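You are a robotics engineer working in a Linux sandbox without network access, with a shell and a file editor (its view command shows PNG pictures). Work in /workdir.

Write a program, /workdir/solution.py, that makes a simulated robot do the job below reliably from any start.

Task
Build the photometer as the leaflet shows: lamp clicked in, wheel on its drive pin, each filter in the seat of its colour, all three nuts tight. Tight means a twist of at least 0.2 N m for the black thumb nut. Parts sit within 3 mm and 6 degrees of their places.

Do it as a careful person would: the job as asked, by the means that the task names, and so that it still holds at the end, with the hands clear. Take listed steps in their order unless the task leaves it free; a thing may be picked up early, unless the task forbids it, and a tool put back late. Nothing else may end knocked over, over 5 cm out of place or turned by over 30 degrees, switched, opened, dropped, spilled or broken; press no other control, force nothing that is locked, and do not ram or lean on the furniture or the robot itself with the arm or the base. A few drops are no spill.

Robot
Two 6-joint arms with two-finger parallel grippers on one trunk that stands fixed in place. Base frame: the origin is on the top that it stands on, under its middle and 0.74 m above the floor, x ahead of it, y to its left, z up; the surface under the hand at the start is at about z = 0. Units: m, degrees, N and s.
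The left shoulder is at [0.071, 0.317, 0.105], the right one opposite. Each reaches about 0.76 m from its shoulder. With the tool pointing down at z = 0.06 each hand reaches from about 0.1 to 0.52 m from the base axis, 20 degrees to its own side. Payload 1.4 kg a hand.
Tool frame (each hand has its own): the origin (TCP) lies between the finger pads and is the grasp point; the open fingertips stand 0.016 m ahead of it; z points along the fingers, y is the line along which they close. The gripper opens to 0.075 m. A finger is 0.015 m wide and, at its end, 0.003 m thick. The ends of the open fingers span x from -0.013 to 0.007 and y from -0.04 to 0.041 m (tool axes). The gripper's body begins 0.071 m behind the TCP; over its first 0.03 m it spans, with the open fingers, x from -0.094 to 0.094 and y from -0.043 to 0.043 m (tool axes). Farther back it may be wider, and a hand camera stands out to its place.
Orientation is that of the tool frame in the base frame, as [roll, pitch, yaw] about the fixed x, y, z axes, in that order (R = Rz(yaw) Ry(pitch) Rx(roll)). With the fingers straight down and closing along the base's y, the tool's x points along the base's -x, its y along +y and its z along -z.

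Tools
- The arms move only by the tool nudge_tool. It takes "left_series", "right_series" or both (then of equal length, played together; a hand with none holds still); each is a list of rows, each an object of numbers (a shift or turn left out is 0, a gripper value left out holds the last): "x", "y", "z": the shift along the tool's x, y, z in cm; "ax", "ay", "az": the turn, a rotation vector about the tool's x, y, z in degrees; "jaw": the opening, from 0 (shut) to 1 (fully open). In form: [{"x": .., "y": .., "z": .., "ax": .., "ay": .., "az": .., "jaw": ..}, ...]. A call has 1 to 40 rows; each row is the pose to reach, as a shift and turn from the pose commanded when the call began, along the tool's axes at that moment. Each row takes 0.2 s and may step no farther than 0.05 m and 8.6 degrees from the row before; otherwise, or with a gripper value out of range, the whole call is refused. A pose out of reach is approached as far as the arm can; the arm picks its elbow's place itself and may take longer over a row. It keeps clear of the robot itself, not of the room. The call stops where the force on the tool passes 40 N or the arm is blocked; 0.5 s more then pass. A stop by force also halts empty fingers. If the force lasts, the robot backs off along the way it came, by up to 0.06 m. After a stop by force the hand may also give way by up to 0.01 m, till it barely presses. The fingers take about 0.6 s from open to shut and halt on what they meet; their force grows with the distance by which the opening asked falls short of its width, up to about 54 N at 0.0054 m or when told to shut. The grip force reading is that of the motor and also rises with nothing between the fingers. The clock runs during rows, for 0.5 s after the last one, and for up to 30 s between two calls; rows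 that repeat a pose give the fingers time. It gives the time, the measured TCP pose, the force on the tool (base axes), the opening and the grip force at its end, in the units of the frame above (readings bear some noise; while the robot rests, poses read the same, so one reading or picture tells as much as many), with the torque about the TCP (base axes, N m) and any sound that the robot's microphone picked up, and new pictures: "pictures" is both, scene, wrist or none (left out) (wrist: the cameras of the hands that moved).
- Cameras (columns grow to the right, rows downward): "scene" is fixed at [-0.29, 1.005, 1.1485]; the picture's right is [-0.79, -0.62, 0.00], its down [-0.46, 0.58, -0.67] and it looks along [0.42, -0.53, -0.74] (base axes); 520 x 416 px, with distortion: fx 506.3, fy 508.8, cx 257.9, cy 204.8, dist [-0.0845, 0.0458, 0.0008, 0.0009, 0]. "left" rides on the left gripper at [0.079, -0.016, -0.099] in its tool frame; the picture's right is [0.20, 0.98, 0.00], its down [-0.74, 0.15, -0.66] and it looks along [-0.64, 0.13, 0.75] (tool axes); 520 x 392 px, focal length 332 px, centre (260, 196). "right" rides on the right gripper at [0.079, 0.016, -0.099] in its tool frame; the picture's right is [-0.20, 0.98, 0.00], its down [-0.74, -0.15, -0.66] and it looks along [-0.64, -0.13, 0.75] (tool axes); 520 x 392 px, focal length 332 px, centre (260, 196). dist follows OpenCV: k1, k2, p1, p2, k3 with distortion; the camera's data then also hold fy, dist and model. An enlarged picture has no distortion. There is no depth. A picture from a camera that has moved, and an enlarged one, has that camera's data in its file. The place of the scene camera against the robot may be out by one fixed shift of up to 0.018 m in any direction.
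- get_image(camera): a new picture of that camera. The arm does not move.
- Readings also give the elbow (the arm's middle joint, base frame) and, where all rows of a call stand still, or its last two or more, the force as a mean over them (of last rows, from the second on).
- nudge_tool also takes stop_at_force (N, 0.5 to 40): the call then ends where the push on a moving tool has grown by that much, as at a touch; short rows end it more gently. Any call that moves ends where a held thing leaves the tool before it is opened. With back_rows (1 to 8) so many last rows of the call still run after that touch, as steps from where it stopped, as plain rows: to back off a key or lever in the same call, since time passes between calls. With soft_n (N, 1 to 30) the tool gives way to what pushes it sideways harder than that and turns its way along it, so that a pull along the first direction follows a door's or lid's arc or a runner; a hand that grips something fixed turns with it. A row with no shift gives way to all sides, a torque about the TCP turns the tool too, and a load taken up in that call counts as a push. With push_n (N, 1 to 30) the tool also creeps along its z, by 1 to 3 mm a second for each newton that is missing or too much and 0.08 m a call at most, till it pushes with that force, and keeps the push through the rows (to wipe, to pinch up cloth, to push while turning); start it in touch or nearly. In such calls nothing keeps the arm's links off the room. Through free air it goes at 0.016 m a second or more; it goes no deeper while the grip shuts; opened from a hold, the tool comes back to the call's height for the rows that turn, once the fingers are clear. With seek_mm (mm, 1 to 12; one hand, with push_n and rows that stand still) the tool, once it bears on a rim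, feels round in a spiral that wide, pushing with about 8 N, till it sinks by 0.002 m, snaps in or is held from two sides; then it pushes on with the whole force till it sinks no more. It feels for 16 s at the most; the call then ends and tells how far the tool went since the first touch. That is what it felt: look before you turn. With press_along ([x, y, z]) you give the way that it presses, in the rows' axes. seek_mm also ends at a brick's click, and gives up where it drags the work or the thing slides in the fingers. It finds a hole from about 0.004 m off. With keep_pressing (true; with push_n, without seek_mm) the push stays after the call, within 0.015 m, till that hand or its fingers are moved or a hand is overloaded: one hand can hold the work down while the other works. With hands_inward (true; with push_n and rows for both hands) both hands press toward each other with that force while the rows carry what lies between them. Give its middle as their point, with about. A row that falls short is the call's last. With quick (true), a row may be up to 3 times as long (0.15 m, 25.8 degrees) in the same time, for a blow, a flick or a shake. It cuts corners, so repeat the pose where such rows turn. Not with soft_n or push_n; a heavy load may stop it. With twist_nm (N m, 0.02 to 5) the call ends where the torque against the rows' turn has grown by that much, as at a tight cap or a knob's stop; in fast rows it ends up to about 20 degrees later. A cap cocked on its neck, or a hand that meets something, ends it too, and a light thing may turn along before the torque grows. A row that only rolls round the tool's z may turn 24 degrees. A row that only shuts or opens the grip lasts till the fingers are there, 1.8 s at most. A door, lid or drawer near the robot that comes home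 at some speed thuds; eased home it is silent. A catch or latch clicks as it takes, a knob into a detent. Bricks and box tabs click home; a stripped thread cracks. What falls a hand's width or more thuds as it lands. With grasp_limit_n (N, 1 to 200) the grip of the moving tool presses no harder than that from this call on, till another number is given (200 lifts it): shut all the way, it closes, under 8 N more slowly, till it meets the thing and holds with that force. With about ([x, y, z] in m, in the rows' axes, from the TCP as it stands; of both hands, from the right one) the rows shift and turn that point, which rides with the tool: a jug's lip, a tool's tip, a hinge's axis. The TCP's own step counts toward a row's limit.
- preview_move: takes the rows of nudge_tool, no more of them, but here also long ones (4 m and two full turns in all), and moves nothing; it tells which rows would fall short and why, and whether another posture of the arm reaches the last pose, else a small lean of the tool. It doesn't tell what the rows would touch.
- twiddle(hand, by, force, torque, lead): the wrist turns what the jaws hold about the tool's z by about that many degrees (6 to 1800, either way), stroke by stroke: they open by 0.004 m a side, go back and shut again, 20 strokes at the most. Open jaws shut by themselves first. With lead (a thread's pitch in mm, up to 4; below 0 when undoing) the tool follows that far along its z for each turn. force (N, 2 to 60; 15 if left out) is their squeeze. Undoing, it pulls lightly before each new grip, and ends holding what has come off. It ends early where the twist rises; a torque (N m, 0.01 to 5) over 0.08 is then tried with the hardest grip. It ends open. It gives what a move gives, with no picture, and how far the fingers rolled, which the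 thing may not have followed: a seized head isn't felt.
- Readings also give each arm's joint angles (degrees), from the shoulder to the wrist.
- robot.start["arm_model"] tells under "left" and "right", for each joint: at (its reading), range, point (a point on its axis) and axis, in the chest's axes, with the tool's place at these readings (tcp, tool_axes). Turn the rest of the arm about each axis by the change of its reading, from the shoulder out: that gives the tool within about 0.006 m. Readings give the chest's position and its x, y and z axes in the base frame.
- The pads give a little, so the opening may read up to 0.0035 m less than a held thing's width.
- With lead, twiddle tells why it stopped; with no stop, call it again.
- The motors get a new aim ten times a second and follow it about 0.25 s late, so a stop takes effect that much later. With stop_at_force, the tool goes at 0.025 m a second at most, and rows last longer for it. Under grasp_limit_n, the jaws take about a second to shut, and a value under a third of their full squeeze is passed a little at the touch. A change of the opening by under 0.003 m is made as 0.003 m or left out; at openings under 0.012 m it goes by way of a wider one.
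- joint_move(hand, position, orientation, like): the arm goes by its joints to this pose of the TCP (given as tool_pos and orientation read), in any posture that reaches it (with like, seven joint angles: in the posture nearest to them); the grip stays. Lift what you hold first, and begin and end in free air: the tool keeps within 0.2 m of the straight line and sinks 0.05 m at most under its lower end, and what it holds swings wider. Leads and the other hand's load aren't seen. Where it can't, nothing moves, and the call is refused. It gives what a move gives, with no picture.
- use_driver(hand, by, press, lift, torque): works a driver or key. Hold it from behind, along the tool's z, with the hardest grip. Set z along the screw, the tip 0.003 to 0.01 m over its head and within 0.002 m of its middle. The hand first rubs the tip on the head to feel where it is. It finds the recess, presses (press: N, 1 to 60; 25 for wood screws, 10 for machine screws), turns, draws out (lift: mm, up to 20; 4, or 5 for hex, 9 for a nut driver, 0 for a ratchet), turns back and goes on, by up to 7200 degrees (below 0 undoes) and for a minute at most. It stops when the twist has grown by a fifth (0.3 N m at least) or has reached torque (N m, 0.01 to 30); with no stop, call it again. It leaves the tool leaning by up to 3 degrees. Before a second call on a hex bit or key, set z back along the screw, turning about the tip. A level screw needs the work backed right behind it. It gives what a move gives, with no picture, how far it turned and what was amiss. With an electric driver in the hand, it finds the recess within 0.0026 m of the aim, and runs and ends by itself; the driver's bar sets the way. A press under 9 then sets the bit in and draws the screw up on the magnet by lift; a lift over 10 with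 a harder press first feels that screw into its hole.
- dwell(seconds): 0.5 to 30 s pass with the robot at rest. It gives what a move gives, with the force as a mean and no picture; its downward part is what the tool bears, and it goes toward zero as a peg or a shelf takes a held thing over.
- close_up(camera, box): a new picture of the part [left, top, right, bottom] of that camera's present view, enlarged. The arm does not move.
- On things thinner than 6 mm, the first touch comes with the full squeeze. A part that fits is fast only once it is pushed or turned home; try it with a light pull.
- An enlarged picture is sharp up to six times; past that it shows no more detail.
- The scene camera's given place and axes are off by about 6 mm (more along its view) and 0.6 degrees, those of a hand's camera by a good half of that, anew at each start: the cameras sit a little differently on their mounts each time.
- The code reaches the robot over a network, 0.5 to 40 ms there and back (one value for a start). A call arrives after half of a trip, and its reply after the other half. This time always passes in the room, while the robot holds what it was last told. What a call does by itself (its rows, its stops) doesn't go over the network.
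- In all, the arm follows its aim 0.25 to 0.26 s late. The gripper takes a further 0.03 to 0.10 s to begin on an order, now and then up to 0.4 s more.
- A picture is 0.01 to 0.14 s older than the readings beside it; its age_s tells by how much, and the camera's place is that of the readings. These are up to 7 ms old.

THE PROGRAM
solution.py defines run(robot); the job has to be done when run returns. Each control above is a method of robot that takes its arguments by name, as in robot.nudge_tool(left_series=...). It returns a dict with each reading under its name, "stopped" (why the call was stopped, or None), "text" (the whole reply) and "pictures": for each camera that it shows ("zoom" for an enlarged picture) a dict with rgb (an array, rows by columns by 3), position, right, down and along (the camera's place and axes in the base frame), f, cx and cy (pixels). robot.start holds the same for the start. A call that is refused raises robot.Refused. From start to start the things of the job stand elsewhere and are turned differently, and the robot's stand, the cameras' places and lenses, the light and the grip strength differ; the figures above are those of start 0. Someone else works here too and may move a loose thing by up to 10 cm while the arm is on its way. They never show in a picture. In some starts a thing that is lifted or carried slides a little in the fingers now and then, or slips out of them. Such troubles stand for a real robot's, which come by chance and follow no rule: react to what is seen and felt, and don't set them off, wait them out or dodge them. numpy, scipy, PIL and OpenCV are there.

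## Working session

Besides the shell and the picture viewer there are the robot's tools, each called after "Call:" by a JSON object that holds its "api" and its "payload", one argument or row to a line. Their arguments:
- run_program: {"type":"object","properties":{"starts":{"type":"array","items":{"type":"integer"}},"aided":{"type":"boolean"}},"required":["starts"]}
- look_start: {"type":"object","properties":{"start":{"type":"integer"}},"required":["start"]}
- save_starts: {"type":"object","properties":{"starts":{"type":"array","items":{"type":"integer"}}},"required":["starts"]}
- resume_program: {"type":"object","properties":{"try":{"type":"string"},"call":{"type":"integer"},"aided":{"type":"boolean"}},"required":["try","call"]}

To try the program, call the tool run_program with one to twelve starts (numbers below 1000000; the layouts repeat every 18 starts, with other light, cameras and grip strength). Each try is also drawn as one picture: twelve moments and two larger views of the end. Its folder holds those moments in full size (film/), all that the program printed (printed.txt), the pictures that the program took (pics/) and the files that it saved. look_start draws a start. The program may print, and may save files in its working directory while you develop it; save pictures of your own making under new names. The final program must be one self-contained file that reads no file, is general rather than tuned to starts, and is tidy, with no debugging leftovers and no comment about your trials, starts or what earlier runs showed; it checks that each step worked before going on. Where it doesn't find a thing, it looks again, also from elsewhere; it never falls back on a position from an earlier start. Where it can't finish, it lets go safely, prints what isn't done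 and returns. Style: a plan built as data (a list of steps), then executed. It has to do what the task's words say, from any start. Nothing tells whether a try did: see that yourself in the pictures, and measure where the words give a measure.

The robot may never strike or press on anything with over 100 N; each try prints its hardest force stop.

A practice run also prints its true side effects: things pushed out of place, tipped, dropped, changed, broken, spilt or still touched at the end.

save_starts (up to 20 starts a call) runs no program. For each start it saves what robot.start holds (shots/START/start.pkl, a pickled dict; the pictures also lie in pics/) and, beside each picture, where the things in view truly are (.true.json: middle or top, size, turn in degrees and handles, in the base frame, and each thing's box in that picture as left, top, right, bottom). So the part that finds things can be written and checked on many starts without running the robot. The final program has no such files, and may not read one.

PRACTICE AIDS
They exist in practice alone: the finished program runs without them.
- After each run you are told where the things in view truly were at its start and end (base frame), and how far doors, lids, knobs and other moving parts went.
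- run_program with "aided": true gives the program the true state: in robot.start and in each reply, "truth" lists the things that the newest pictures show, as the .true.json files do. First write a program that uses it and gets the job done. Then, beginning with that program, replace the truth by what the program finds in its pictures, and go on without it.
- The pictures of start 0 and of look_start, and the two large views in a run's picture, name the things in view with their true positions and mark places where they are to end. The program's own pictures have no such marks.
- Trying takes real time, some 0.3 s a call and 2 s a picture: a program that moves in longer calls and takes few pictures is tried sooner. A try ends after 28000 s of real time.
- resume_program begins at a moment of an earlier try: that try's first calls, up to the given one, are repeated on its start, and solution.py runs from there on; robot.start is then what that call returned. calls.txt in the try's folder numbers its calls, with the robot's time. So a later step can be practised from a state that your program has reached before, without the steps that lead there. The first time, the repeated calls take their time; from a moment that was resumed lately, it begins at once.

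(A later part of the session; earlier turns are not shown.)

```bash
cd /workdir/dev/src; cat 70_builder.py 90_run.py
```

```text
# ------------------------------------------------------------------ building

SQUEEZE = 40  # newtons
PITCH = 1.25
TIGHT = 0.42  # newton metres as they are read, the wrist's own friction included
GAP = 14  # how far over its first touch a part is lined up


class Builder(Scout):
    """Carries out the steps."""

    def __init__(self, robot):
        super().__init__(robot)
        self.random = np.random.default_rng(0)
        self.unrest = 0.0  # how far to stray from the easiest grip, so that a new attempt differs from the last

    # ---- taking

    def seated(self, thing, step):
        """Whether the part needs no more than to be fastened or checked where it is."""
        offset = inv(self.target(step)) @ thing.pose
        aside, above = (step.kind.radius, step.travel + 2) if step.fastening else (3, 2.5)
        return norm(offset[:2, 3]) < aside and -6 < offset[2, 3] < above and lean_of(offset) < 8 * DEG

    def taking(self, arm, thing, tilts=TILTS):
        opening = thing.kind.grip[0] + 2 * PLAY * arm.caution
        pose = shift(z=max(0, FLOOR - thing.points[:, 2].min())) @ thing.pose
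        return (effort(arm, pose, grip_poses(thing.kind, tilts), 25, opening, self.room(thing))
                + self.unrest * self.random.random(len(HEADINGS)))

    def putting(self, arm, step, without=None):
        cost = effort(arm, self.target(step), grip_poses(step.kind), step.travel + GAP, step.kind.grip[0] + PLAY,
                      self.room(without), STROKE * (step.fastening == "screw"))
        in_view = (abs(wrapped(HEADINGS, np.pi)) < step.askew + DEG) & (TILTS[:, None] < step.kind.steepest)
        return np.where(in_view, cost, np.inf)

    def carries(self, arm, thing, step):
        """The easiest ways for the arm to take the part: straight to its place, and to the table first."""
        fallen = lean_of(thing.pose) > 25 * DEG and not thing.kind.period
        tilts = ALL_TILTS if fallen else TILTS
        taking = self.taking(arm, thing, tilts)
        cost = taking + abs(tilts[:, None]) / (5 * DEG)
        yield Carry(200 + cost.min(), arm, grip_poses(thing.kind, tilts)[np.unravel_index(cost.argmin(), cost.shape)])
        if self.seated(thing, step):
            both = taking + self.putting(arm, step, thing) - 100
            yield best_carry(arm, thing.kind, both, both)
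        elif not fallen:
            yield best_carry(arm, thing.kind, taking, self.putting(arm, step, thing))

    def choose(self, step):
        """The loose part for the step and the easiest way to carry it."""
        parts = [thing for thing in self.loose if thing.kind is step.kind]
        for thing in parts:
            if self.seated(thing, step) and not thing.kind.period:
                thing.pose = shift(*thing.place) @ turn(2, yaw_of(self.target(step)))
        for caution in (1.0, 0.65, 0.35):
            for arm in self.arms:
                arm.caution = caution
            options = [(thing, carry) for thing in parts for arm in self.arms for carry in self.carries(arm, thing, step)]
            thing, carry = min(options, key=lambda option: option[1].cost + (option[1].arm is not self.arm))
            if carry.cost < np.inf:
                return thing, carry
        thing.lost = True
        raise Trouble(f"neither hand can get at the {step.kind.name}")

    def take(self, thing, carry):
        arm, kind = carry.arm, thing.kind
        depth = thing.points[:, 2].max() - (thing.pose @ carry.grip @ shift(z=16))[2, 3]

        def over(gap):
            return arm.raised(thing.pose @ carry.grip, depth + gap)

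        self.take_turn(arm)
        arm.travel(over(max(25, 80 - kind.height)), self.room(), kind.grip[0] + 2 * PLAY * arm.caution)
        arm.rest()
        self.look_round(thing)
        self.look_closely(thing)
        arm.move(arm.calibration.tool(over(10)))
        arm.move(arm.calibration.tool(over(6)))
        self.look_closely(thing)
        arm.move(shift(z=4) @ thing.pose @ carry.grip, 6)
        if arm.settle(thing.pose @ carry.grip, 1.2, tries=3) > 4:
            raise Trouble(f"the fingers do not get round the {kind.name}")
        arm.set_fingers(0, grasp_limit_n=SQUEEZE)
        arm.held, arm.jolts = Thing(kind, inv(arm.tool) @ thing.pose), 0
        arm.held.pose[1, 3] -= (arm.held.pose @ carry.grip @ shift(z=12))[1, 3]
        self.loose.remove(thing)
        arm.check_grip()

    # ---- putting

    def see_guide(self, step, pictures, part, error):
        """The place for the step as these pictures show it: by all that is built, then by what holds together."""
        guide, at = self.piece(step.guide), shift(*step.at)
        frame, spread = guide.pose, slack(error, (error / 5, error / 5, 0.5), at)
        seen = fit(joined(self.built, frame), frame, spread, pictures, [part.solid], 1.5)
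        if not seen.good(0.45, 40):
            self.piece(BASE).lost = True
            raise Trouble(f"the {guide.kind.name} is not seen")
        moved = seen.pose @ inv(frame)

        def refit(group, count, views=pictures):
            others = [(thing.kind.shape, moved @ thing.pose) for thing in self.built if thing not in group]
            laid = fit(joined(group, frame), seen.pose, slack(0.8, (0.2, 0.2, 1.5), inv(frame) @ group[0].pose),
                       views, others + [part.solid], 1.5)
            return laid if laid.good(0.6, count) else None

        turning = self.pieces(WHEEL, *FILTERS.values())
        if turning:
            wheel, base = refit(turning[:1], 50), refit(self.pieces(BASE, NUT), 70)
            if wheel and base and base.count > 130:
                turned = turning[0].pose @ turn(2, 0.7 * yaw_of(inv(base.pose) @ wheel.pose)) @ inv(turning[0].pose)
                for thing in turning:
                    thing.pose = turned @ thing.pose
            seen = (wheel if step.guide is WHEEL else base) or seen
        if step.guide is BRIDGE:
            seen = refit(self.pieces(BRIDGE, VIAL), 50, pictures[::-1]) or seen
        self.follow(moved @ self.piece(BASE).pose)
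        return seen.pose @ at

    def line_up(self, step, spin, error, sag=2.5):
        """Looks at the held part and at the guide, and returns the part's place as this arm sees it."""
        arm, held = self.arm, self.arm.held
        part = Thing(held.kind, arm.tool @ held.pose)
        entry = Thing(held.kind, shift(z=step.travel) @ self.target(step))
        wide, close = arm.look(), arm.close_up(np.vstack([part.points, entry.points]))
        pads, fits = inv(held.pose) @ shift(z=10), []
        for slide in (error, 5):
            fits.append(fit(part.kind.shape, part.pose, slack((slide, 0.5, slide), (0.7, 2 * slide, 1), pads), [close],
                            [thing.solid for thing in self.built], 0.7))
            if fits[-1].good(0.55):
                break
        laid = fits[-1] if fits[-1].quality > fits[0].quality + 0.1 else fits[0]
        if not laid.good(0.35):
            raise Trouble(f"the {part.kind.name} is not seen in the hand")
        part.pose = laid.pose if part.kind.period else laid.pose @ turn(2, -twist_of(inv(part.pose) @ laid.pose)[5])
        held.pose = inv(arm.tool) @ part.pose
        return self.see_guide(step, [wide, close], part, sag) @ turn(2, spin)

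    def hover(self, step, spin):
        """Brings the held part down in stages to just over its first touch, lining it up. Returns its place."""
        arm, place = self.arm, self.target(step) @ turn(2, spin)

        def tool(gap):
            return shift(z=step.travel + gap) @ place @ inv(arm.held.pose)

        arm.move(tool(GAP), 6)
        seen = self.line_up(step, spin, 2)
        if arm.gaps(tool(step.stop - step.travel), self.room(), arm.opening + PLAY, with_held=False).min() < -2:
            raise Trouble(f"the {step.kind.name} has slid too far in the fingers")
        place = seen
        arm.move(tool(10), 4)
        place = self.line_up(step, spin, 0.7)
        arm.move(tool(7), 4)
        arm.move(tool(4), 4)
        return place

    def height(self, step):
        """How far above its place the held part is seen to be."""
        arm = self.arm
        place = self.line_up(step, 0, 1, 3)
        return (inv(place) @ arm.tool @ arm.held.pose)[2, 3]

    def lower(self, pose, ledge=0):
        """Takes the held part down toward the pose, as far as it goes under a light push."""
        arm, goal = self.arm, pose @ inv(self.arm.held.pose)
        for stage in [ledge + 7, ledge + 4] * (ledge > 0) + [-1.5] * 3:
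            height = arm.tool[2, 3] - goal[2, 3]
            if height > stage + 2:
                above = shift(z=max(stage + 1, height - 3)) @ goal
                rows = [*arm.line(arm.tool, above, 4), *arm.line(above, shift(z=stage) @ goal, 4)]
                if not arm.play([*rows, rows[-1]], stop_at_force=16) or arm.push > 8:
                    break

    def wiggle(self, pose):
        """Circles the held part round the pose, pressing lightly, so that it slips off a ledge."""
        count = np.arange(24)
        radius, angle = np.minimum(0.5 * (count + 1), 0.7 * count[::-1]).clip(max=2.5), count * np.pi / 4
        parts = (shift(radius * np.cos(angle), radius * np.sin(angle), -7) @ pose
                 @ turn(2, radius * 0.5 * DEG * np.sin(2 * angle / 3)))
        self.arm.play(self.arm.calibration.joints(parts @ inv(self.arm.held.pose)), touching=True)

    def insert(self, step, spin):
        """Lowers the part, and lines it up afresh or feels for the hole as long as it stays up.

        Returns its place, or None if that was found by feel.
        """
        for count in range(5):
            place = self.hover(step, spin)
            self.lower(shift(z=step.stop) @ place, step.ledge)
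            height = self.height(step)
            feel = count and not step.kind.period and height > max(step.sunk, step.travel - 4)
            if feel:
                self.arm.feel_for_hole()
                place = self.line_up(step, spin, 2)
                self.lower(shift(z=step.stop) @ place, step.ledge)
                height = self.height(step)
            for _ in range(3):
                if step.ledge and 1.2 < height < step.ledge + 3:
                    self.wiggle(shift(z=height) @ place)
                    self.lower(shift(z=step.stop) @ place)
                    height = self.height(step)
            if height < step.sunk:
                return None if feel else place
        raise Trouble(f"the {step.kind.name} does not go in")

    def click(self, step, place):
        """Presses the part on, harder and harder, till it is heard to snap."""
        arm, seat = self.arm, place @ inv(self.arm.held.pose)
        for depth in range(0, 20, 2):
            if not any(each.snapped for each in self.arms) and arm.push < 32:
                arm.play([arm.calibration.joints(shift(z=-depth) @ seat)], touching=True)
        arm.play(arm.line(arm.aimed, shift(z=-1) @ seat, 3), touching=True)
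        if not any(each.snapped for each in self.arms):
            raise Trouble(f"the {step.kind.name} did not click")

    def screw(self, step, place):
        """Runs the nut down stroke by stroke and tightens it."""
        arm, opening = self.arm, step.kind.grip[0] + PLAY
        grip, height = inv(arm.held.pose), min(self.height(step), step.stop)
        angles = np.arange(-90, 91, 5) * DEG
        tools = np.array([shift(z=z) @ place @ turn(2, angles) @ grip for z in (0, step.stop)])
        fine = ((joint_room(arm.calibration.joints(tools)) > DEG)
                & (arm.gaps(tools, self.room(), opening, with_held=False).min(-1) > 0)).all(0)
        low = min(angles[(angles < 0) & ~fine].max(initial=-95 * DEG) + 5 * DEG, -20 * DEG)
        high = max(angles[(angles > 0) & ~fine].min(initial=95 * DEG) - 5 * DEG, 20 * DEG)

        def heading():
            return yaw_of(inv(place) @ arm.tool @ inv(grip))

        def arc(start, end, stride):
            angles = np.linspace(start, end, int(abs(end - start) / (stride * DEG)) + 2)[1:]
            return list(arm.calibration.joints(shift(z=height) @ place @ turn(2, angles) @ grip))

        def regrip(end, squeeze):
            here, back = arc(heading(), heading(), 8), arc(heading(), end, 16)
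            arm.play(here * 2 + back + back[-1:] * 2, [opening] * (len(back) + 3) + [0], touching=True, quick=True,
                     grasp_limit_n=squeeze)
            arm.check_grip()

        def tight():
            regrip(min(high, low + 60 * DEG), 200)
            for row in arc(heading(), max(low, heading() - 35 * DEG), 1.2):
                arm.play([row], touching=True)
                if arm.twist > TIGHT:
                    return True
            return False

        for stroke in range(int(2 * step.stop / PITCH * 2 * np.pi / (high - low))):
            start = heading()
            free = arm.play(arc(start, low, 7.5 if height > 2.2 else 4.5), touching=True, twist_nm=0.25)
            height = max(0, height - PITCH * (start - heading()) / (2 * np.pi))
            if not free or stroke % 4 == 3:
                height = min(self.height(step), step.stop)
            if not free and height < 2.5 and tight():
                return
            regrip(high, SQUEEZE)
        raise Trouble(f"the {step.kind.name} does not get tight")

    def let_go(self):
        """Opens the fingers and draws them up clear of the part, which counts as lost till it is seen again."""
        arm, kind = self.arm, self.arm.held.kind
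        part = Thing(kind, arm.tool @ arm.held.pose, lost=True, tumbled=True)
        arm.held = None
        self.loose.append(part)
        arm.play([arm.joints], touching=True)
        arm.set_fingers(max(arm.opening, kind.grip[0]) + PLAY)
        arm.move(arm.calibration.tool(arm.raised(arm.tool, kind.height - kind.grip[1] + 8)), 5)
        return part

    def check(self, step, part, spin):
        """Looks whether the part stands in its place, and notes it as built."""
        arm = self.arm
        arm.set_fingers(max(40, arm.opening))
        wide, close = arm.look(), arm.close_up(Thing(step.kind, self.target(step) @ turn(2, spin)).points)
        place = self.see_guide(step, [wide, close], part, 2.5) @ turn(2, spin)
        laid = fit(step.kind.shape, place, slack((0.7, 0.7, 2), (1.5, 1.5, 2)), [close],
                   [thing.solid for thing in self.built], 1)
        miss = twist_of(inv(place) @ laid.pose)
        tilt = norm(miss[3:5])
        if (not laid.good(0.35) or norm(miss[:2]) > 3.5 or abs(miss[2]) > 2.5 or tilt > 5 * DEG
                or miss[2] + step.kind.radius * tilt > 3):
            raise Trouble(f"the {step.kind.name} is not in its place")
        pose = self.target(step) @ turn(2, spin)
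        self.loose.remove(part)
        self.built.append(Thing(step.kind, pose @ shift(*miss[:2]) @ turn(2, miss[5]) if step.kind.period else pose))

    def bare_spots(self, kind):
        """Points of the table with room for such a part all round, the nearest to the hand first."""
        room = 5 * cv2.distanceTransform(self.bare, cv2.DIST_L2, 3)
        spots = TABLE[::6, ::6][room[::6, ::6] > kind.radius + 20]
        spots = spots[(spots[:, 0] > 130) & (spots[:, 0] < DEPTH + 50)]
        for thing in self.room():
            spots = spots[thing.distance(spots + (0, 0, 2)) > kind.radius + 45]
        return spots[np.argsort(norm(spots - self.arm.tool[:3, 3], axis=1))]

    def resting_place(self, step):
        """A pose for the held part on the bare table, as upright as may be, from which it can go to its place."""
        arm, held, kind = self.arm, self.arm.held, step.kind
        tilts = wrapped(np.arctan2(held.pose[0, 2], -held.pose[2, 2]) + ALL_TILTS)
        tools = turn(2, HEADINGS) @ (turn(0, np.pi) @ turn(1, tilts[abs(tilts) < 58 * DEG]))[:, None]
        parts = tools @ held.pose
        feet = shift(-parts[..., 0, 3], -parts[..., 1, 3], -carried(parts, kind.shape.points)[..., 2].min(-1))
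        tools, parts = feet @ tools, feet @ parts
        putting, options = [self.putting(each, step) for each in self.arms], []
        things = self.room() + [Thing(KEEP_OUT, thing.pose) for thing in self.fixed if thing.kind in (POLE, SHOULDER)]
        for spot in self.bare_spots(kind):
            cost = effort(arm, shift(*spot), tools, 25, kind.grip[0] + PLAY, things) + lean_of(parts) / (3 * DEG)
            if cost.min() < np.inf:
                taking = [self.taking(each, Thing(kind, shift(*spot))) for each in self.arms]
                onward = [min(best_carry(each, kind, np.roll(first, -turns, 1), second).cost
                              for each, first, second in zip(self.arms, taking, putting))
                          for turns in range(len(HEADINGS) if kind.period else 1)]
                cost += np.take(onward, np.round(yaw_of(parts) / HEADINGS[1]).astype(int), mode="wrap")
            if cost.min() < np.inf:
                options.append((cost.min(), shift(*spot) @ parts[np.unravel_index(cost.argmin(), cost.shape)]))
            if len(options) == 8:
                break
        if not options:
            raise Stuck(f"there is no room to set the {kind.name} down")
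        return min(options, key=lambda option: option[0])[1]

    def set_down(self, step):
        pose = self.resting_place(step)
        self.arm.convey(shift(z=12) @ pose, self.room())
        self.arm.settle(shift(z=6) @ pose @ inv(self.arm.held.pose), 2, tries=2)
        self.lower(pose)
        self.let_go()

    def attempt(self, step):
        """Tries the step from whatever state the last attempt has left. Tells whether the part is in its place."""
        if self.arm.held and self.arm.grips and self.arm.jolts < 2:
            self.set_down(step)
        if self.arm.held:
            self.let_go()
        if self.piece(BASE).lost:
            self.relocate()
        for thing in self.loose:
            if thing.lost:
                self.search(thing, step)
        thing, carry = self.choose(step)
        seated = self.seated(thing, step)
        spin = yaw_of(inv(self.target(step)) @ thing.pose) if seated else carry.spin
        self.take(thing, carry)
        if spin is None:
            return False
        if not seated:
            self.arm.convey(shift(z=step.travel + GAP) @ self.target(step) @ turn(2, spin), self.room())
            place = self.insert(step, spin)
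            if step.fastening and place is None:  # it takes a fresh grip to fasten a part that was pushed about
                self.let_go()
                return False
        try:
            if step.fastening:
                getattr(self, step.fastening)(step, self.line_up(step, spin, 2) if seated else place)
        finally:
            part = self.let_go()
        self.check(step, part, spin)
        return True


# ------------------------------------------------------------------- the job

def persist(robot, builder, action, *arguments):
    """Repeats an action till it tells that it has worked."""
    for count in range(12):
        builder.unrest = min(count, 4)
        try:
            if action(*arguments):
                return
        except (Trouble, robot.Refused) as trouble:
            print(f"Trying again: {trouble}.")
    raise Stuck("too many attempts have failed")


def withdraw(robot, builder, step):
    """Puts down what a hand still holds, and takes both hands out of the way."""
    actions = [lambda: builder.arm.held and builder.arm.grips and builder.set_down(step),
               lambda: builder.arm.held and builder.let_go(),
               lambda: builder.park(builder.arm)]
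    for action in actions:
        try:
            action()
        except (Trouble, Stuck, robot.Refused) as trouble:
            print(f"While withdrawing: {trouble}.")


def run(robot):
    builder, to_do = Builder(robot), list(PLAN)
    try:
        persist(robot, builder, builder.get_bearings)
        while to_do:
            persist(robot, builder, builder.attempt, to_do[0])
            to_do.pop(0)
        print("The photometer is built.")
    except Stuck as reason:
        print(f"Stopped, because {reason}. Not put in: {', '.join(step.kind.name for step in to_do)}.")
    withdraw(robot, builder, to_do[0] if to_do else None)
```

```bash
cd /workdir/dev/src; cat 30_vision.py 35_finding.py
```

```text
# -------------------------------------------------------------------- vision

def sample(image, pixels):
    pixels = pixels.astype(np.float32)
    return cv2.remap(image, pixels[..., 0], pixels[..., 1], cv2.INTER_LINEAR)


def edge_field(image, floor):
    """Edges as vectors at twice their angle: long where an edge is clear, whatever its sign."""
    gx, gy = cv2.Sobel(image, -1, 1, 0, scale=1 / 8), cv2.Sobel(image, -1, 0, 1, scale=1 / 8)
    xx, yy, xy = (cv2.transform(a * b, np.ones((1, 3))) for a, b in ((gx, gx), (gy, gy), (gx, gy)))
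    return np.dstack([xx - yy, 2 * xy]) / (xx + yy + floor ** 2)[..., None]


class Picture:
    """One picture with its lens, the camera's pose and the hand that shows in it."""

    def __init__(self, data, eye, hand=None, grey=None):
        self.data, self.grey, self.colour_maps = data, grey, {}
        self.focal, self.centre = data["f"], np.array([data["cx"], data["cy"]]) - 0.5
        self.size = np.array(data["rgb"].shape[1::-1])
        self.eye, self.hand = eye, hand

    def forget(self):
        """Frees the memory that all that was worked out from the picture takes."""
        self.colour_maps.clear()
        for name in ("rgb", "edges", "hsv", "plan"):
            vars(self).pop(name, None)

    def shrunk(self, factor):
        data = {name: self.data[name] * factor for name in ("f", "cx", "cy")}
        data["rgb"] = cv2.resize(self.data["rgb"], None, fx=factor, fy=factor, interpolation=cv2.INTER_AREA)
        return Picture(data, self.eye, self.hand, self.grey)

    @cached_property
    def rgb(self):
        return cv2.GaussianBlur(self.data["rgb"].astype(np.float32), (0, 0), 0.8)

    @cached_property
    def grain(self):
        """The slope of brightness that noise alone gives."""
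        return max(0.5, float(np.median(norm(cv2.Sobel(self.rgb, -1, 1, 0, scale=1 / 8)[::3, ::3], axis=2))))

    @cached_property
    def edges(self):
        return edge_field(self.rgb, 3 * self.grain)

    @cached_property
    def hsv(self):
        return cv2.split(cv2.cvtColor(self.rgb / np.float32(self.grey), cv2.COLOR_RGB2HSV))

    @cached_property
    def clear(self):
        """1 where the hand leaves the view free."""
        u, v = np.meshgrid(*((np.arange(0, size, 4) + 1.5 - at) / self.focal for size, at in zip(self.size, self.centre)))
        view = inv(self.hand[1]) @ self.eye
        far = carried(view, 1000 * np.c_[u.ravel(), v.ravel(), np.ones(u.size)])
        free = ~self.hand[0].hides(far, view[:3, 3], 1).reshape(u.shape)
        return cv2.resize(free.astype(np.float32), tuple(self.size))

    def colour_map(self, colour):
        """For each pixel, from 0 to 1, how well it fits the colour."""
        if colour not in self.colour_maps:
            hue, saturation, brightness = self.hsv
            ranges = COLOURS[colour]
            hue = wrapped(hue - np.float32(np.mean(ranges[0])), 360) + np.float32(np.mean(ranges[0]))
            outside = [np.maximum(np.maximum(low - value, value - high), 0) / softness for value, (low, high), softness
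                       in zip((hue, saturation, brightness), ranges, (3, 0.08, 0.15))]
            self.colour_maps[colour] = np.exp(-sum(each ** 2 for each in outside)) * self.clear
        return self.colour_maps[colour]

    def likeness(self, kind, poses):
        """For each pose, from 0 to 1, how well the picture has the colours of a thing that stands there."""
        shares = []
        for colour, points in kind.patches:
            pixels = self.project(carried(poses, points))
            found, seen = sample(self.colour_map(colour), pixels), sample(self.clear, pixels)
            shares.append((found.mean(1) + 0.03) / (seen.mean(1) + 0.1))
        return np.prod(shares, 0) ** (1 / len(shares))

    def tint(self, kind, pose, others):
        """From 0 to 1, how well the picture has the colours of a thing in any attitude."""
        shares, counts = [0.3], [1]
        for colour, points in kind.colours((inv(pose) @ self.eye)[:3, 3]):
            points = carried(pose, points)
            points = points[self.shows(points, others)]
            if len(points):
                shares.append(0.04 + 0.96 * sample(self.colour_map(colour), self.project(points)[None]).mean())
                counts.append(min(len(points), 8))
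        return np.exp(np.average(np.log(shares), weights=counts))

    @cached_property
    def plan(self):
        return Plan(self)

    def sees(self, points):
        """Which far points are in the frame and beside the hand."""
        return sample(self.clear, self.project(points)[None])[0] > 0.5

    def project(self, points):
        local = carried(inv(self.eye), points)
        return self.centre + self.focal * local[..., :2] / np.maximum(local[..., 2:], 1)

    def shows(self, points, others=(), margin=2.0):
        """Which points are in the frame and hidden neither by the hand nor by other (shape, pose) pairs."""
        pixels = self.project(points)
        seen = ((pixels > 3) & (pixels < self.size - 4)).all(1)
        for shape, pose, grown in [(*other, 0.5) for other in others] + ([(*self.hand, margin)] if self.hand else []):
            back = inv(pose)
            seen &= ~shape.hides(carried(back, points), (back @ self.eye)[:3, 3], grown)
        return seen


class Outline:
    """A shape's visible edge points in one picture, and how they move with the shape."""

    def __init__(self, picture, shape, pose, others, margin):
        self.picture = picture
        points, directions = shape.outline((inv(pose) @ picture.eye)[:3, 3])
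        seen = picture.shows(carried(pose, points), others, margin)
        points, directions = points[seen], directions[seen]
        view = inv(picture.eye) @ pose
        local = carried(view, points)
        self.pixels = picture.project(carried(pose, points))
        self.scale = picture.focal / local[:, 2]
        lens = np.zeros((len(points), 2, 3))
        lens[:, 0, 0] = lens[:, 1, 1] = 1
        lens[:, :, 2] = -local[:, :2] / local[:, 2:]
        by_shift = self.scale[:, None, None] * lens @ view[:3, :3]
        self.motion = np.concatenate([by_shift, np.cross(points[:, None], by_shift)], 2)
        along = np.einsum("nij,nj->ni", by_shift, directions)
        self.along = along / norm(along, axis=1, keepdims=True)
        self.across = self.along[:, ::-1] * [-1, 1]

    def lengths(self):
        """How much of the outline each point stands for, where lines that fall together count once."""
        apart = norm(self.pixels[:, None] - self.pixels, axis=2) / self.scale
        return 1 / np.exp(-(apart / 1.5) ** 2).sum(1)

    def agreement(self, twists, blur, weights=None):
        """How well the picture's edges follow the outline after each of the twists."""
        edges = cv2.GaussianBlur(self.picture.edges, (0, 0), blur) if blur else self.picture.edges
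        found = sample(edges, self.pixels + np.tensordot(twists, self.motion, (1, 2)))
        x, y = self.across.T
        return np.average((found * np.c_[x * x - y * y, 2 * x * y]).sum(2), 1, weights)

    def misses(self, reach):
        """How far across the outline the likeliest edge lies, in pixels, and how clear it is."""
        steps = np.arange(-reach - 1.5, reach + 1.6, 0.5)
        grid = self.pixels[:, None] + steps[:, None] * self.across[:, None]
        profile = sum(sample(self.picture.rgb, grid + k * self.along[:, None]) for k in (-1.5, 0, 1.5))
        slope = norm(profile[:, 4:] - profile[:, :-4], axis=2) / 6
        before, here, after = slope[:, :-2], slope[:, 1:-1], slope[:, 2:]
        merit = np.sqrt(here) * (here >= after) * (here > before) * np.exp(-1.4 * (steps[3:-3] / reach) ** 2)
        best = np.arange(len(merit)), merit.argmax(1)
        before, here, after = before[best], here[best], after[best]
        miss = steps[3:-3][best[1]] + 0.25 * (before - after) / np.minimum(before - 2 * here + after, -1e-6)
        return miss, (merit[best] > 0) * here ** 2 / (here ** 2 + (3 * self.picture.grain) ** 2)


@dataclass
class Fit:
    pose: np.ndarray
    quality: float = 0.0  # from 0 for no likeness to 1 for every edge in place
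    count: int = 0  # edge points in view
    certainty: np.ndarray = None  # inverse covariance of a twist of the pose, from the pictures alone

    def good(self, quality=0.3, count=25):
        return self.quality > quality and self.count >= count

    @property
    def evidence(self):
        return (self.quality - 0.45) * np.sqrt(self.count)


def slack(shifts, turns, frame=np.eye(4)):
    """The twists by which a guess may be off: millimetres along and degrees about the axes of a frame."""
    axes = frame[:3, :3]
    twists = np.block([[axes, np.cross(frame[:3, 3], axes.T).T], [np.zeros((3, 3)), axes]])
    return twists * np.r_[np.broadcast_to(shifts, 3), np.broadcast_to(turns, 3) * DEG]


def search(outline, spread):
    """The twist, within about twice the spread, that lays the outline best on the picture's edges."""
    random = np.random.default_rng(0)
    motion = outline.motion @ spread
    squares, axes = np.linalg.eigh(np.einsum("nij,nik->jk", motion, motion) / len(motion))
    squares = abs(squares)
    seeds, width = np.zeros((1, 6)), 1.5 * np.sqrt(squares[-1])
    cell = width / 2
    while width > 1:
        steps = random.normal(size=(1200, 6)) / np.sqrt(0.7 + squares / width ** 2) @ axes.T
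        tries = np.vstack([seeds, seeds[random.integers(len(seeds), size=len(steps))] + steps])
        merit = outline.agreement(tries @ spread.T, max(0.8, width / 5)) * np.exp(-0.01 * (tries ** 2).sum(1))
        tries = tries[np.argsort(-merit)]
        rivals = np.unique(np.round(tries @ axes * np.sqrt(squares) / cell)[:, -2:], axis=0, return_index=True)[1]
        seeds, width = np.vstack([tries[:10], tries[np.sort(rivals)[1:9]]]), 0.65 * width
    return spread @ seeds[0]


def fit(shape, guess, spread, pictures, others=(), margin=2.0):
    """Lays a shape on the pictures' edges, from a guess and the slack that it has."""
    def outlines(pose):
        every = [Outline(picture, shape, pose, others, margin) for picture in pictures]
        return [outline for outline in every if len(outline.pixels) >= 8]

    first = outlines(guess)
    if not first:
        return Fit(guess)
    pose, certainty = guess @ twisted(search(first[0], spread)), None
    for reach in (5, 4, 4, 3, 3, 2, 2, 2):
        rows, misses = [np.zeros((0, 6))], [[]]
        for outline in outlines(pose):
            miss, clear = outline.misses(reach)
            noise = np.hypot(0.5, 0.15 * outline.scale)
            weight = np.sqrt(clear / (1 + (miss / np.maximum(noise, reach - 2.0)) ** 2)) / noise
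            rows.append(weight[:, None] * np.einsum("ni,nij->nj", outline.across, outline.motion))
            misses.append(weight * miss)
        rows, prior = np.vstack(rows), inv(spread @ spread.T)
        certainty = rows.T @ rows
        pull = rows.T @ np.concatenate(misses) - prior @ twist_of(inv(guess) @ pose)
        pose = pose @ twisted(np.linalg.solve(certainty + prior, pull))
    last = outlines(pose)
    counts = [len(outline.pixels) for outline in last]
    quality = np.dot([outline.agreement(np.zeros((1, 6)), 0)[0] for outline in last], counts) / max(1, sum(counts))
    return Fit(pose, quality, sum(counts), certainty)


def ring_scores(edges, radius):
    """For each pixel, how well the edges round it make a circle of that radius."""
    y, x = np.mgrid[-int(radius) - 2:int(radius) + 3, -int(radius) - 2:int(radius) + 3] + 1e-6
    band = np.exp(-((np.hypot(x, y) - radius) / max(0.7, 0.03 * radius)) ** 2)
    band /= band.sum() * (x * x + y * y)
    return cv2.filter2D(edges[0], -1, band * (x * x - y * y)) + cv2.filter2D(edges[1], -1, band * 2 * x * y)


class Plan:
    """A picture redrawn as if the camera looked straight down, so that level circles are round."""

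    def __init__(self, picture):
        self.picture, self.known = picture, {}
        focal, (cx, cy) = picture.focal, picture.centre
        lens = np.array([[focal, 0, cx], [0, focal, cy], [0, 0, 1]]) @ picture.eye[:3, :3].T
        corners = np.array([(u, v, 1) for u in (0, picture.size[0]) for v in (0, picture.size[1])]) @ inv(lens).T
        corners = focal * np.clip(corners[:, :2] / np.maximum(-corners[:, 2:], 1e-3), -1.5, 1.5)
        self.origin = corners.min(0)
        size = np.maximum(corners.max(0) - self.origin, 8).astype(int)
        warp = lens @ [[1, 0, self.origin[0]], [0, 1, self.origin[1]], [0, 0, -focal]]
        image = cv2.warpPerspective(picture.rgb, warp, tuple(size), flags=cv2.INTER_LINEAR | cv2.WARP_INVERSE_MAP)
        self.edges = cv2.split(edge_field(image, 3 * picture.grain))

    def circles(self, rings, floor):
        """Places (x, y, score) where such rings show on a thing that stands at the floor's height."""
        key = tuple(rings), floor
            eye, focal = self.picture.eye[:3, 3], self.picture.focal
            depth = max(eye[2] - floor - rings[0][1], 40)
            scores = sum(ring_scores(self.edges, radius * focal / depth) for radius, _ in rings) / len(rings)
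            v, u = np.nonzero((scores >= cv2.dilate(scores, np.ones((7, 7)))) & (scores > 0.2))
            best = np.argsort(-scores[v, u])[:40]
            self.known[key] = np.c_[eye[:2] + (np.c_[u, v] + self.origin) * depth / focal, scores[v, u]][best]

    def spots(self, kind, floor):
        """The likeliest poses of such a thing, best first, each with a score from 0 to 1."""
        circles = self.circles(kind.rings, floor)
        if not len(circles):
            return []
        yaws = np.arange(0, kind.period + 1e-9, 3 * DEG)
        poses = shift(circles[:, :1], circles[:, 1:2], floor) @ turn(2, yaws) @ shift(*-np.array(kind.ring_at))
        likeness = self.picture.likeness(kind, poses.reshape(-1, 4, 4)).reshape(len(circles), -1)
        scores, best = likeness.max(1) * circles[:, 2], likeness.argmax(1)
        return [(scores[i], poses[i, best[i]]) for i in np.argsort(-scores)[:6] if likeness[i, best[i]] > 0.35]


def table_grey(pictures):
    """The colour that a camera gives to the grey table."""
    pixels = np.vstack([picture.rgb[:250:4, ::4].reshape(-1, 3) for picture in pictures])
    pixels = pixels[(pixels.min(1) > np.maximum(60, 0.7 * pixels.max(1))) & (pixels.max(1) < 240)]
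    return np.median(pixels / pixels.mean(1, keepdims=True), 0) * np.median(pixels.mean(1))


# ------------------------------------------------------------ finding things

FLOOR = 2.0  # between the table and the bottom of a tray
TABLE = np.stack(np.meshgrid(np.arange(0, 701, 5.0), np.arange(-850, 851, 5.0), 0.0, indexing="ij"), -1)[:, :, 0]
SCREEN = np.array([(x, y, 0.0) for y in range(-14, 15) for x in range(-14, 15)])  # a thing reaches 12 cells of it


def on_table(place):
    return (-50 < place[0]) & (place[0] < 720) & (abs(place[1]) < 900)


def bare_table(pictures):
    """For each point of TABLE, 1 if most of the pictures that show it show plain grey there."""
    plain = seen = 0
    for picture in pictures:
        _, saturation, brightness = picture.hsv
        smooth = cv2.blur(norm(picture.edges, axis=2), (5, 5)) < 0.3
        pixels = picture.project(TABLE)
        plain += sample(picture.clear * (smooth & (saturation < 0.12) & (abs(brightness - 0.9) < 0.35)), pixels)
        seen += sample(picture.clear, pixels)
        picture.forget()
    return cv2.medianBlur(np.uint8(plain > 0.55 * seen), 5)


def backdrop(bare, parts):
    """Pillars that stand for the leaflet and for whatever else lies behind the bare table and the parts."""
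    free = bare > 0
    for thing in parts:
        free |= thing.distance(TABLE + (0, 0, 2)) < 35
    ends = grey_closing(np.where(free, TABLE[..., 0], 0).max(0), 40)
    return [Thing(PILLAR, shift(x + 55, y)) for x, y in zip(ends[::6], TABLE[0, ::6, 1]) if 450 < x < 680]


def sightings(kind, picture):
    """(score, pose) for each spot in the picture that looks like such a thing, best first."""
    found = []
    for score, pose in picture.plan.spots(kind, FLOOR):
        if score > 0.25 and on_table(pose[:, 3]):
            laid = fit(kind.shape, pose, slack((2, 2, 3), (1, 1, 3)), [picture])
            standing = np.exp(-((laid.pose[2, 3] - FLOOR) / 12) ** 2)
            found.append((laid.quality * picture.likeness(kind, laid.pose[None])[0] * standing, laid.pose))
    return sorted(found, key=lambda each: -each[0])


def votes(kind, pictures, seen):
    """(score, thing) for each place where the pictures agree on such a thing, given what is seen in each."""
    top = circle(kind.rings[0][0], kind.rings[0][1], 6, kind.ring_at)
    result = []
    for _, pose in sum(seen, []):
        scores, weights, poses = [], [], []
        for picture, each in zip(pictures, seen):
            away = norm(picture.eye[:3, 3] - pose[:3, 3])
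            near = [(score, other) for score, other in each if norm(other[:2, 3] - pose[:2, 3]) < 4 + away / 60]
            if near or picture.sees(carried(pose, top)).all():
                score, other = near[0] if near else (0, pose)
                scores.append(score), weights.append(min(2, (450 / away) ** 4)), poses.append(other)
        merit = np.multiply(scores, weights)
        agreed = levelled(poses[merit.argmax()])
        agreed[:3, 3] = np.average([other[:3, 3] for other in poses], 0, merit + 1e-6)
        result.append((0.75 * merit.sum() / (sum(weights) + 0.3) + 0.25 * max(scores), Thing(kind, agreed)))
    return result


def find_things(kinds, pictures, known, wanted=lambda thing: True):
    """The best match for each of the kinds among what stands on the table, where no other thing does."""
    seen = {kind: [] for kind in kinds}
    for picture in pictures:
        for kind in seen:
            seen[kind].append(sightings(kind, picture))
        picture.forget()
    candidates = [vote for kind in seen for vote in votes(kind, pictures, seen[kind]) if vote[0] > 0.35 and wanted(vote[1])]
    missing, found = list(kinds), []
    for score, thing in sorted(candidates, key=lambda vote: -vote[0] - bool(vote[1].kind.period)):
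        foot = thing.place + [0, 0, 1.0]
        if thing.kind in missing and all(other.distance(foot[None])[0] > 4 for other in known + found):
            missing.remove(thing.kind)
            found.append(thing)
    return found


def find_base(picture, kind=BASE, guess=None):
    """The base's fit in a picture whose camera may be some degrees off, or None."""
    guesses = [pose for _, pose in picture.plan.spots(kind, 0)[:2] if on_table(pose[:, 3])] if guess is None else [guess]
    for pose in guesses:
        laid = fit(kind.shape, pose, slack((3, 3, 10) if guess is None else 10, 2), [picture], margin=5)
        if laid.good(0.6, 150):
            return fit(kind.shape, laid.pose, slack(3, 2), [picture], margin=5)
    return None


@cache
def attitudes(kind):
    """How a thing looks from every side: its poses about a line of sight, by lean, and for each its edges and colours.

    Edges and colours are weights on the cells of SCREEN, with one layer after the other.
    """
    leans, spins = np.arange(0, 75 if kind.period else 181, 12) * DEG, turn(2, np.arange(0, 360, 10) * DEG)
    poses, edges, colours = [], [], []

    def cells(points):
        at = np.round(points[..., :2] * 300 / (300 + points[..., 2:]) * 12 / kind.reach).astype(int).clip(-14, 14) + 14
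        return 29 * at[..., 1] + at[..., 0]

    def weights(values, cell, layers):
        row = np.broadcast_to(np.arange(len(cell))[:, None], cell.shape)
        return csr_matrix((values.ravel(), (row.ravel(), cell.ravel())), (len(cell), layers * len(SCREEN)), np.float32)

    for lean in leans:
        for yaw in np.arange(0, kind.period + 1e-9, 15 * DEG):
            pose = turn(0, np.pi + lean) @ turn(2, yaw) @ inv(kind.middle)
            eye, turned = (inv(pose) @ shift(z=-300))[:3, 3], spins @ pose
            points, directions = kind.shape.outline(eye)
            apart = np.unique(cells(carried(pose, points)), return_index=True)[1]
            along = directions[apart] @ turned[:, :2, :3].transpose(0, 2, 1)
            angle, cell = 2 * np.arctan2(along[..., 0], -along[..., 1]), cells(carried(turned, points[apart]))
            edges.append(weights(np.c_[np.cos(angle), np.sin(angle)] / len(apart), np.c_[cell, cell + len(SCREEN)], 2))
            patches = kind.colours(eye)
            cell = np.hstack([cells(carried(turned, points)) + i * len(SCREEN) for i, (_, points) in enumerate(patches)])
            colours.append(weights(np.full(cell.shape, 1 / cell.shape[1]), cell, len(patches)))
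            poses.append(turned)
    return np.reshape(poses, (len(leans), -1, 4, 4)), vstack(edges), vstack(colours)


def new_edges(picture, known):
    """The picture's edges without those of the hand and the known things."""
    explained = np.uint8(picture.clear < 0.5)
    for thing in known:
        u, v = Outline(picture, *thing.solid, (), 1).pixels.round().astype(int).T
        explained[v, u] = 1
    return picture.edges * (1 - cv2.dilate(explained, np.ones((5, 5))))[..., None]


def resting_frames(kind, picture, promise, known):
    """Where the middle of such a thing could rest behind the most promising pixels, with z along the line of sight."""
    eye, thickness = picture.eye[:3, 3], min(kind.radius, kind.height / 2)
    v, u = 2 * np.array(np.nonzero(promise[::2, ::2] > 0.02))
    rays = np.c_[(np.c_[u, v] - picture.centre) / picture.focal, np.ones(len(u))] @ picture.eye[:3, :3].T
    points = np.vstack([eye + rays * (z + thickness - eye[2]) / rays[:, 2:].clip(max=-0.1) for z in (FLOOR, 32, 62, 88)])
    resting = clearance(points, [thing for thing in known if thing.kind.height < 120]) < thickness + 8
    fine = np.flatnonzero(resting & (clearance(points, known) > 0.4 * thickness) & (norm(points - eye, axis=1) < 1.6 * eye[2]))
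    points = points[fine[np.argsort(-np.tile(promise[v, u], 4)[fine])]]
    points = points[on_table(points.T) & picture.shows(points, [thing.solid for thing in known if thing.kind is PILLAR])]
    frames = shift(*points[:8000].T)
    sight = frames[:, :3, 3] - eye
    across = np.cross(picture.eye[:3, 1], sight)
    axes = np.stack([across, np.cross(sight, across), sight], 2)
    frames[:, :3, :3] = axes / norm(axes, axis=1, keepdims=True)
    return frames


def glimpses(kind, picture, known, count, apart):
    """The likeliest (score, pose) for such a thing in any attitude; at one place, their axes are that far apart."""
    turned, edges, colours = attitudes(kind)
    picture = picture.shrunk(min(1, 20 * picture.eye[2, 3] / picture.focal / kind.reach))
    fresh = cv2.GaussianBlur(new_edges(picture, known), (0, 0), 0.9)
    tints = [picture.colour_map(colour) for colour, _ in (*kind.patches, *kind.flanks)]
    promise = cv2.blur(np.max(tints, 0), (27, 27)) * cv2.blur(norm(fresh, axis=2), (27, 27))
    frames, scores, poses = resting_frames(kind, picture, promise, known), [[]], [np.zeros((0, 4, 4))]
    for first in range(0, len(frames), 500):
        pixels = picture.project(carried(frames[first:first + 500], SCREEN * kind.reach / 12))
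        merit = ((edges @ np.hstack(cv2.split(sample(fresh, pixels))).T)
                 * (colours @ np.hstack([sample(tint, pixels) for tint in tints]).T))
        for options, merits in zip(turned, np.split(merit, len(turned))):
            scores.append(merits.max(0)), poses.append(frames[first:first + 500] @ options[merits.argmax(0)])
    scores, poses, found = np.concatenate(scores), np.concatenate(poses) @ kind.middle, []
    while len(found) < count and scores.max(initial=0) > 0.1:
        best = poses[scores.argmax()]
        found.append((scores.max(), best @ inv(kind.middle)))
        scores[(norm(poses[:, :2, 3] - best[:2, 3], axis=1) < kind.reach) & (lean_of(inv(best) @ poses) <= apart)] = 0
    return found


def matched(kind, pose, pictures, others):
    """(score, pose) of a thing that is laid on each of the pictures, starting from a rough pose."""
    for error in (4, 1.5):
        spread = slack(error, np.array([1.5, 1.5, 1.5 if kind.period else 0.01]) * error, kind.middle)
        fits = [fit(kind.shape, pose, spread, [picture], others, 1) for picture in pictures]
        certainty, pull = inv(spread @ spread.T) / 10, np.zeros(6)
        for laid in fits:
            if laid.good(0.1):
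                weights = Calibration.weights(laid, 1, 1) * laid.quality ** 2
                certainty += weights.T @ weights
                pull += weights.T @ weights @ twist_of(inv(pose) @ laid.pose)
        pose = pose @ twisted(np.linalg.solve(certainty, pull))
    total, length = 0, 1
    for laid, picture in zip(fits, pictures):
        if laid.count:
            outline = Outline(picture, kind.shape, laid.pose, others, 1)
            lengths, tint = outline.lengths(), picture.tint(kind, laid.pose, others)
            total += outline.agreement(np.zeros((1, 6)), 0, lengths)[0] * tint ** 0.5 * lengths.sum()
            length += lengths.sum()
    return Fit(pose, total / length, length)


def recognised(kind, pictures, guesses, known):
    """The fit that explains most in close pictures from several sides, whichever way up the thing lies."""
    guesses = guesses + [pose for picture in pictures for _, pose in glimpses(kind, picture, known, 4, 30 * DEG)]
    others = [thing.solid for thing in known]
    fits = sorted((matched(kind, pose, pictures, others) for pose in guesses), key=lambda laid: -laid.evidence)
    for laid in fits[:0 if kind.period else 2]:
        fits.append(matched(kind, laid.pose @ kind.flip, pictures, others))
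    return max(fits, key=lambda laid: laid.evidence, default=Fit(None))
```

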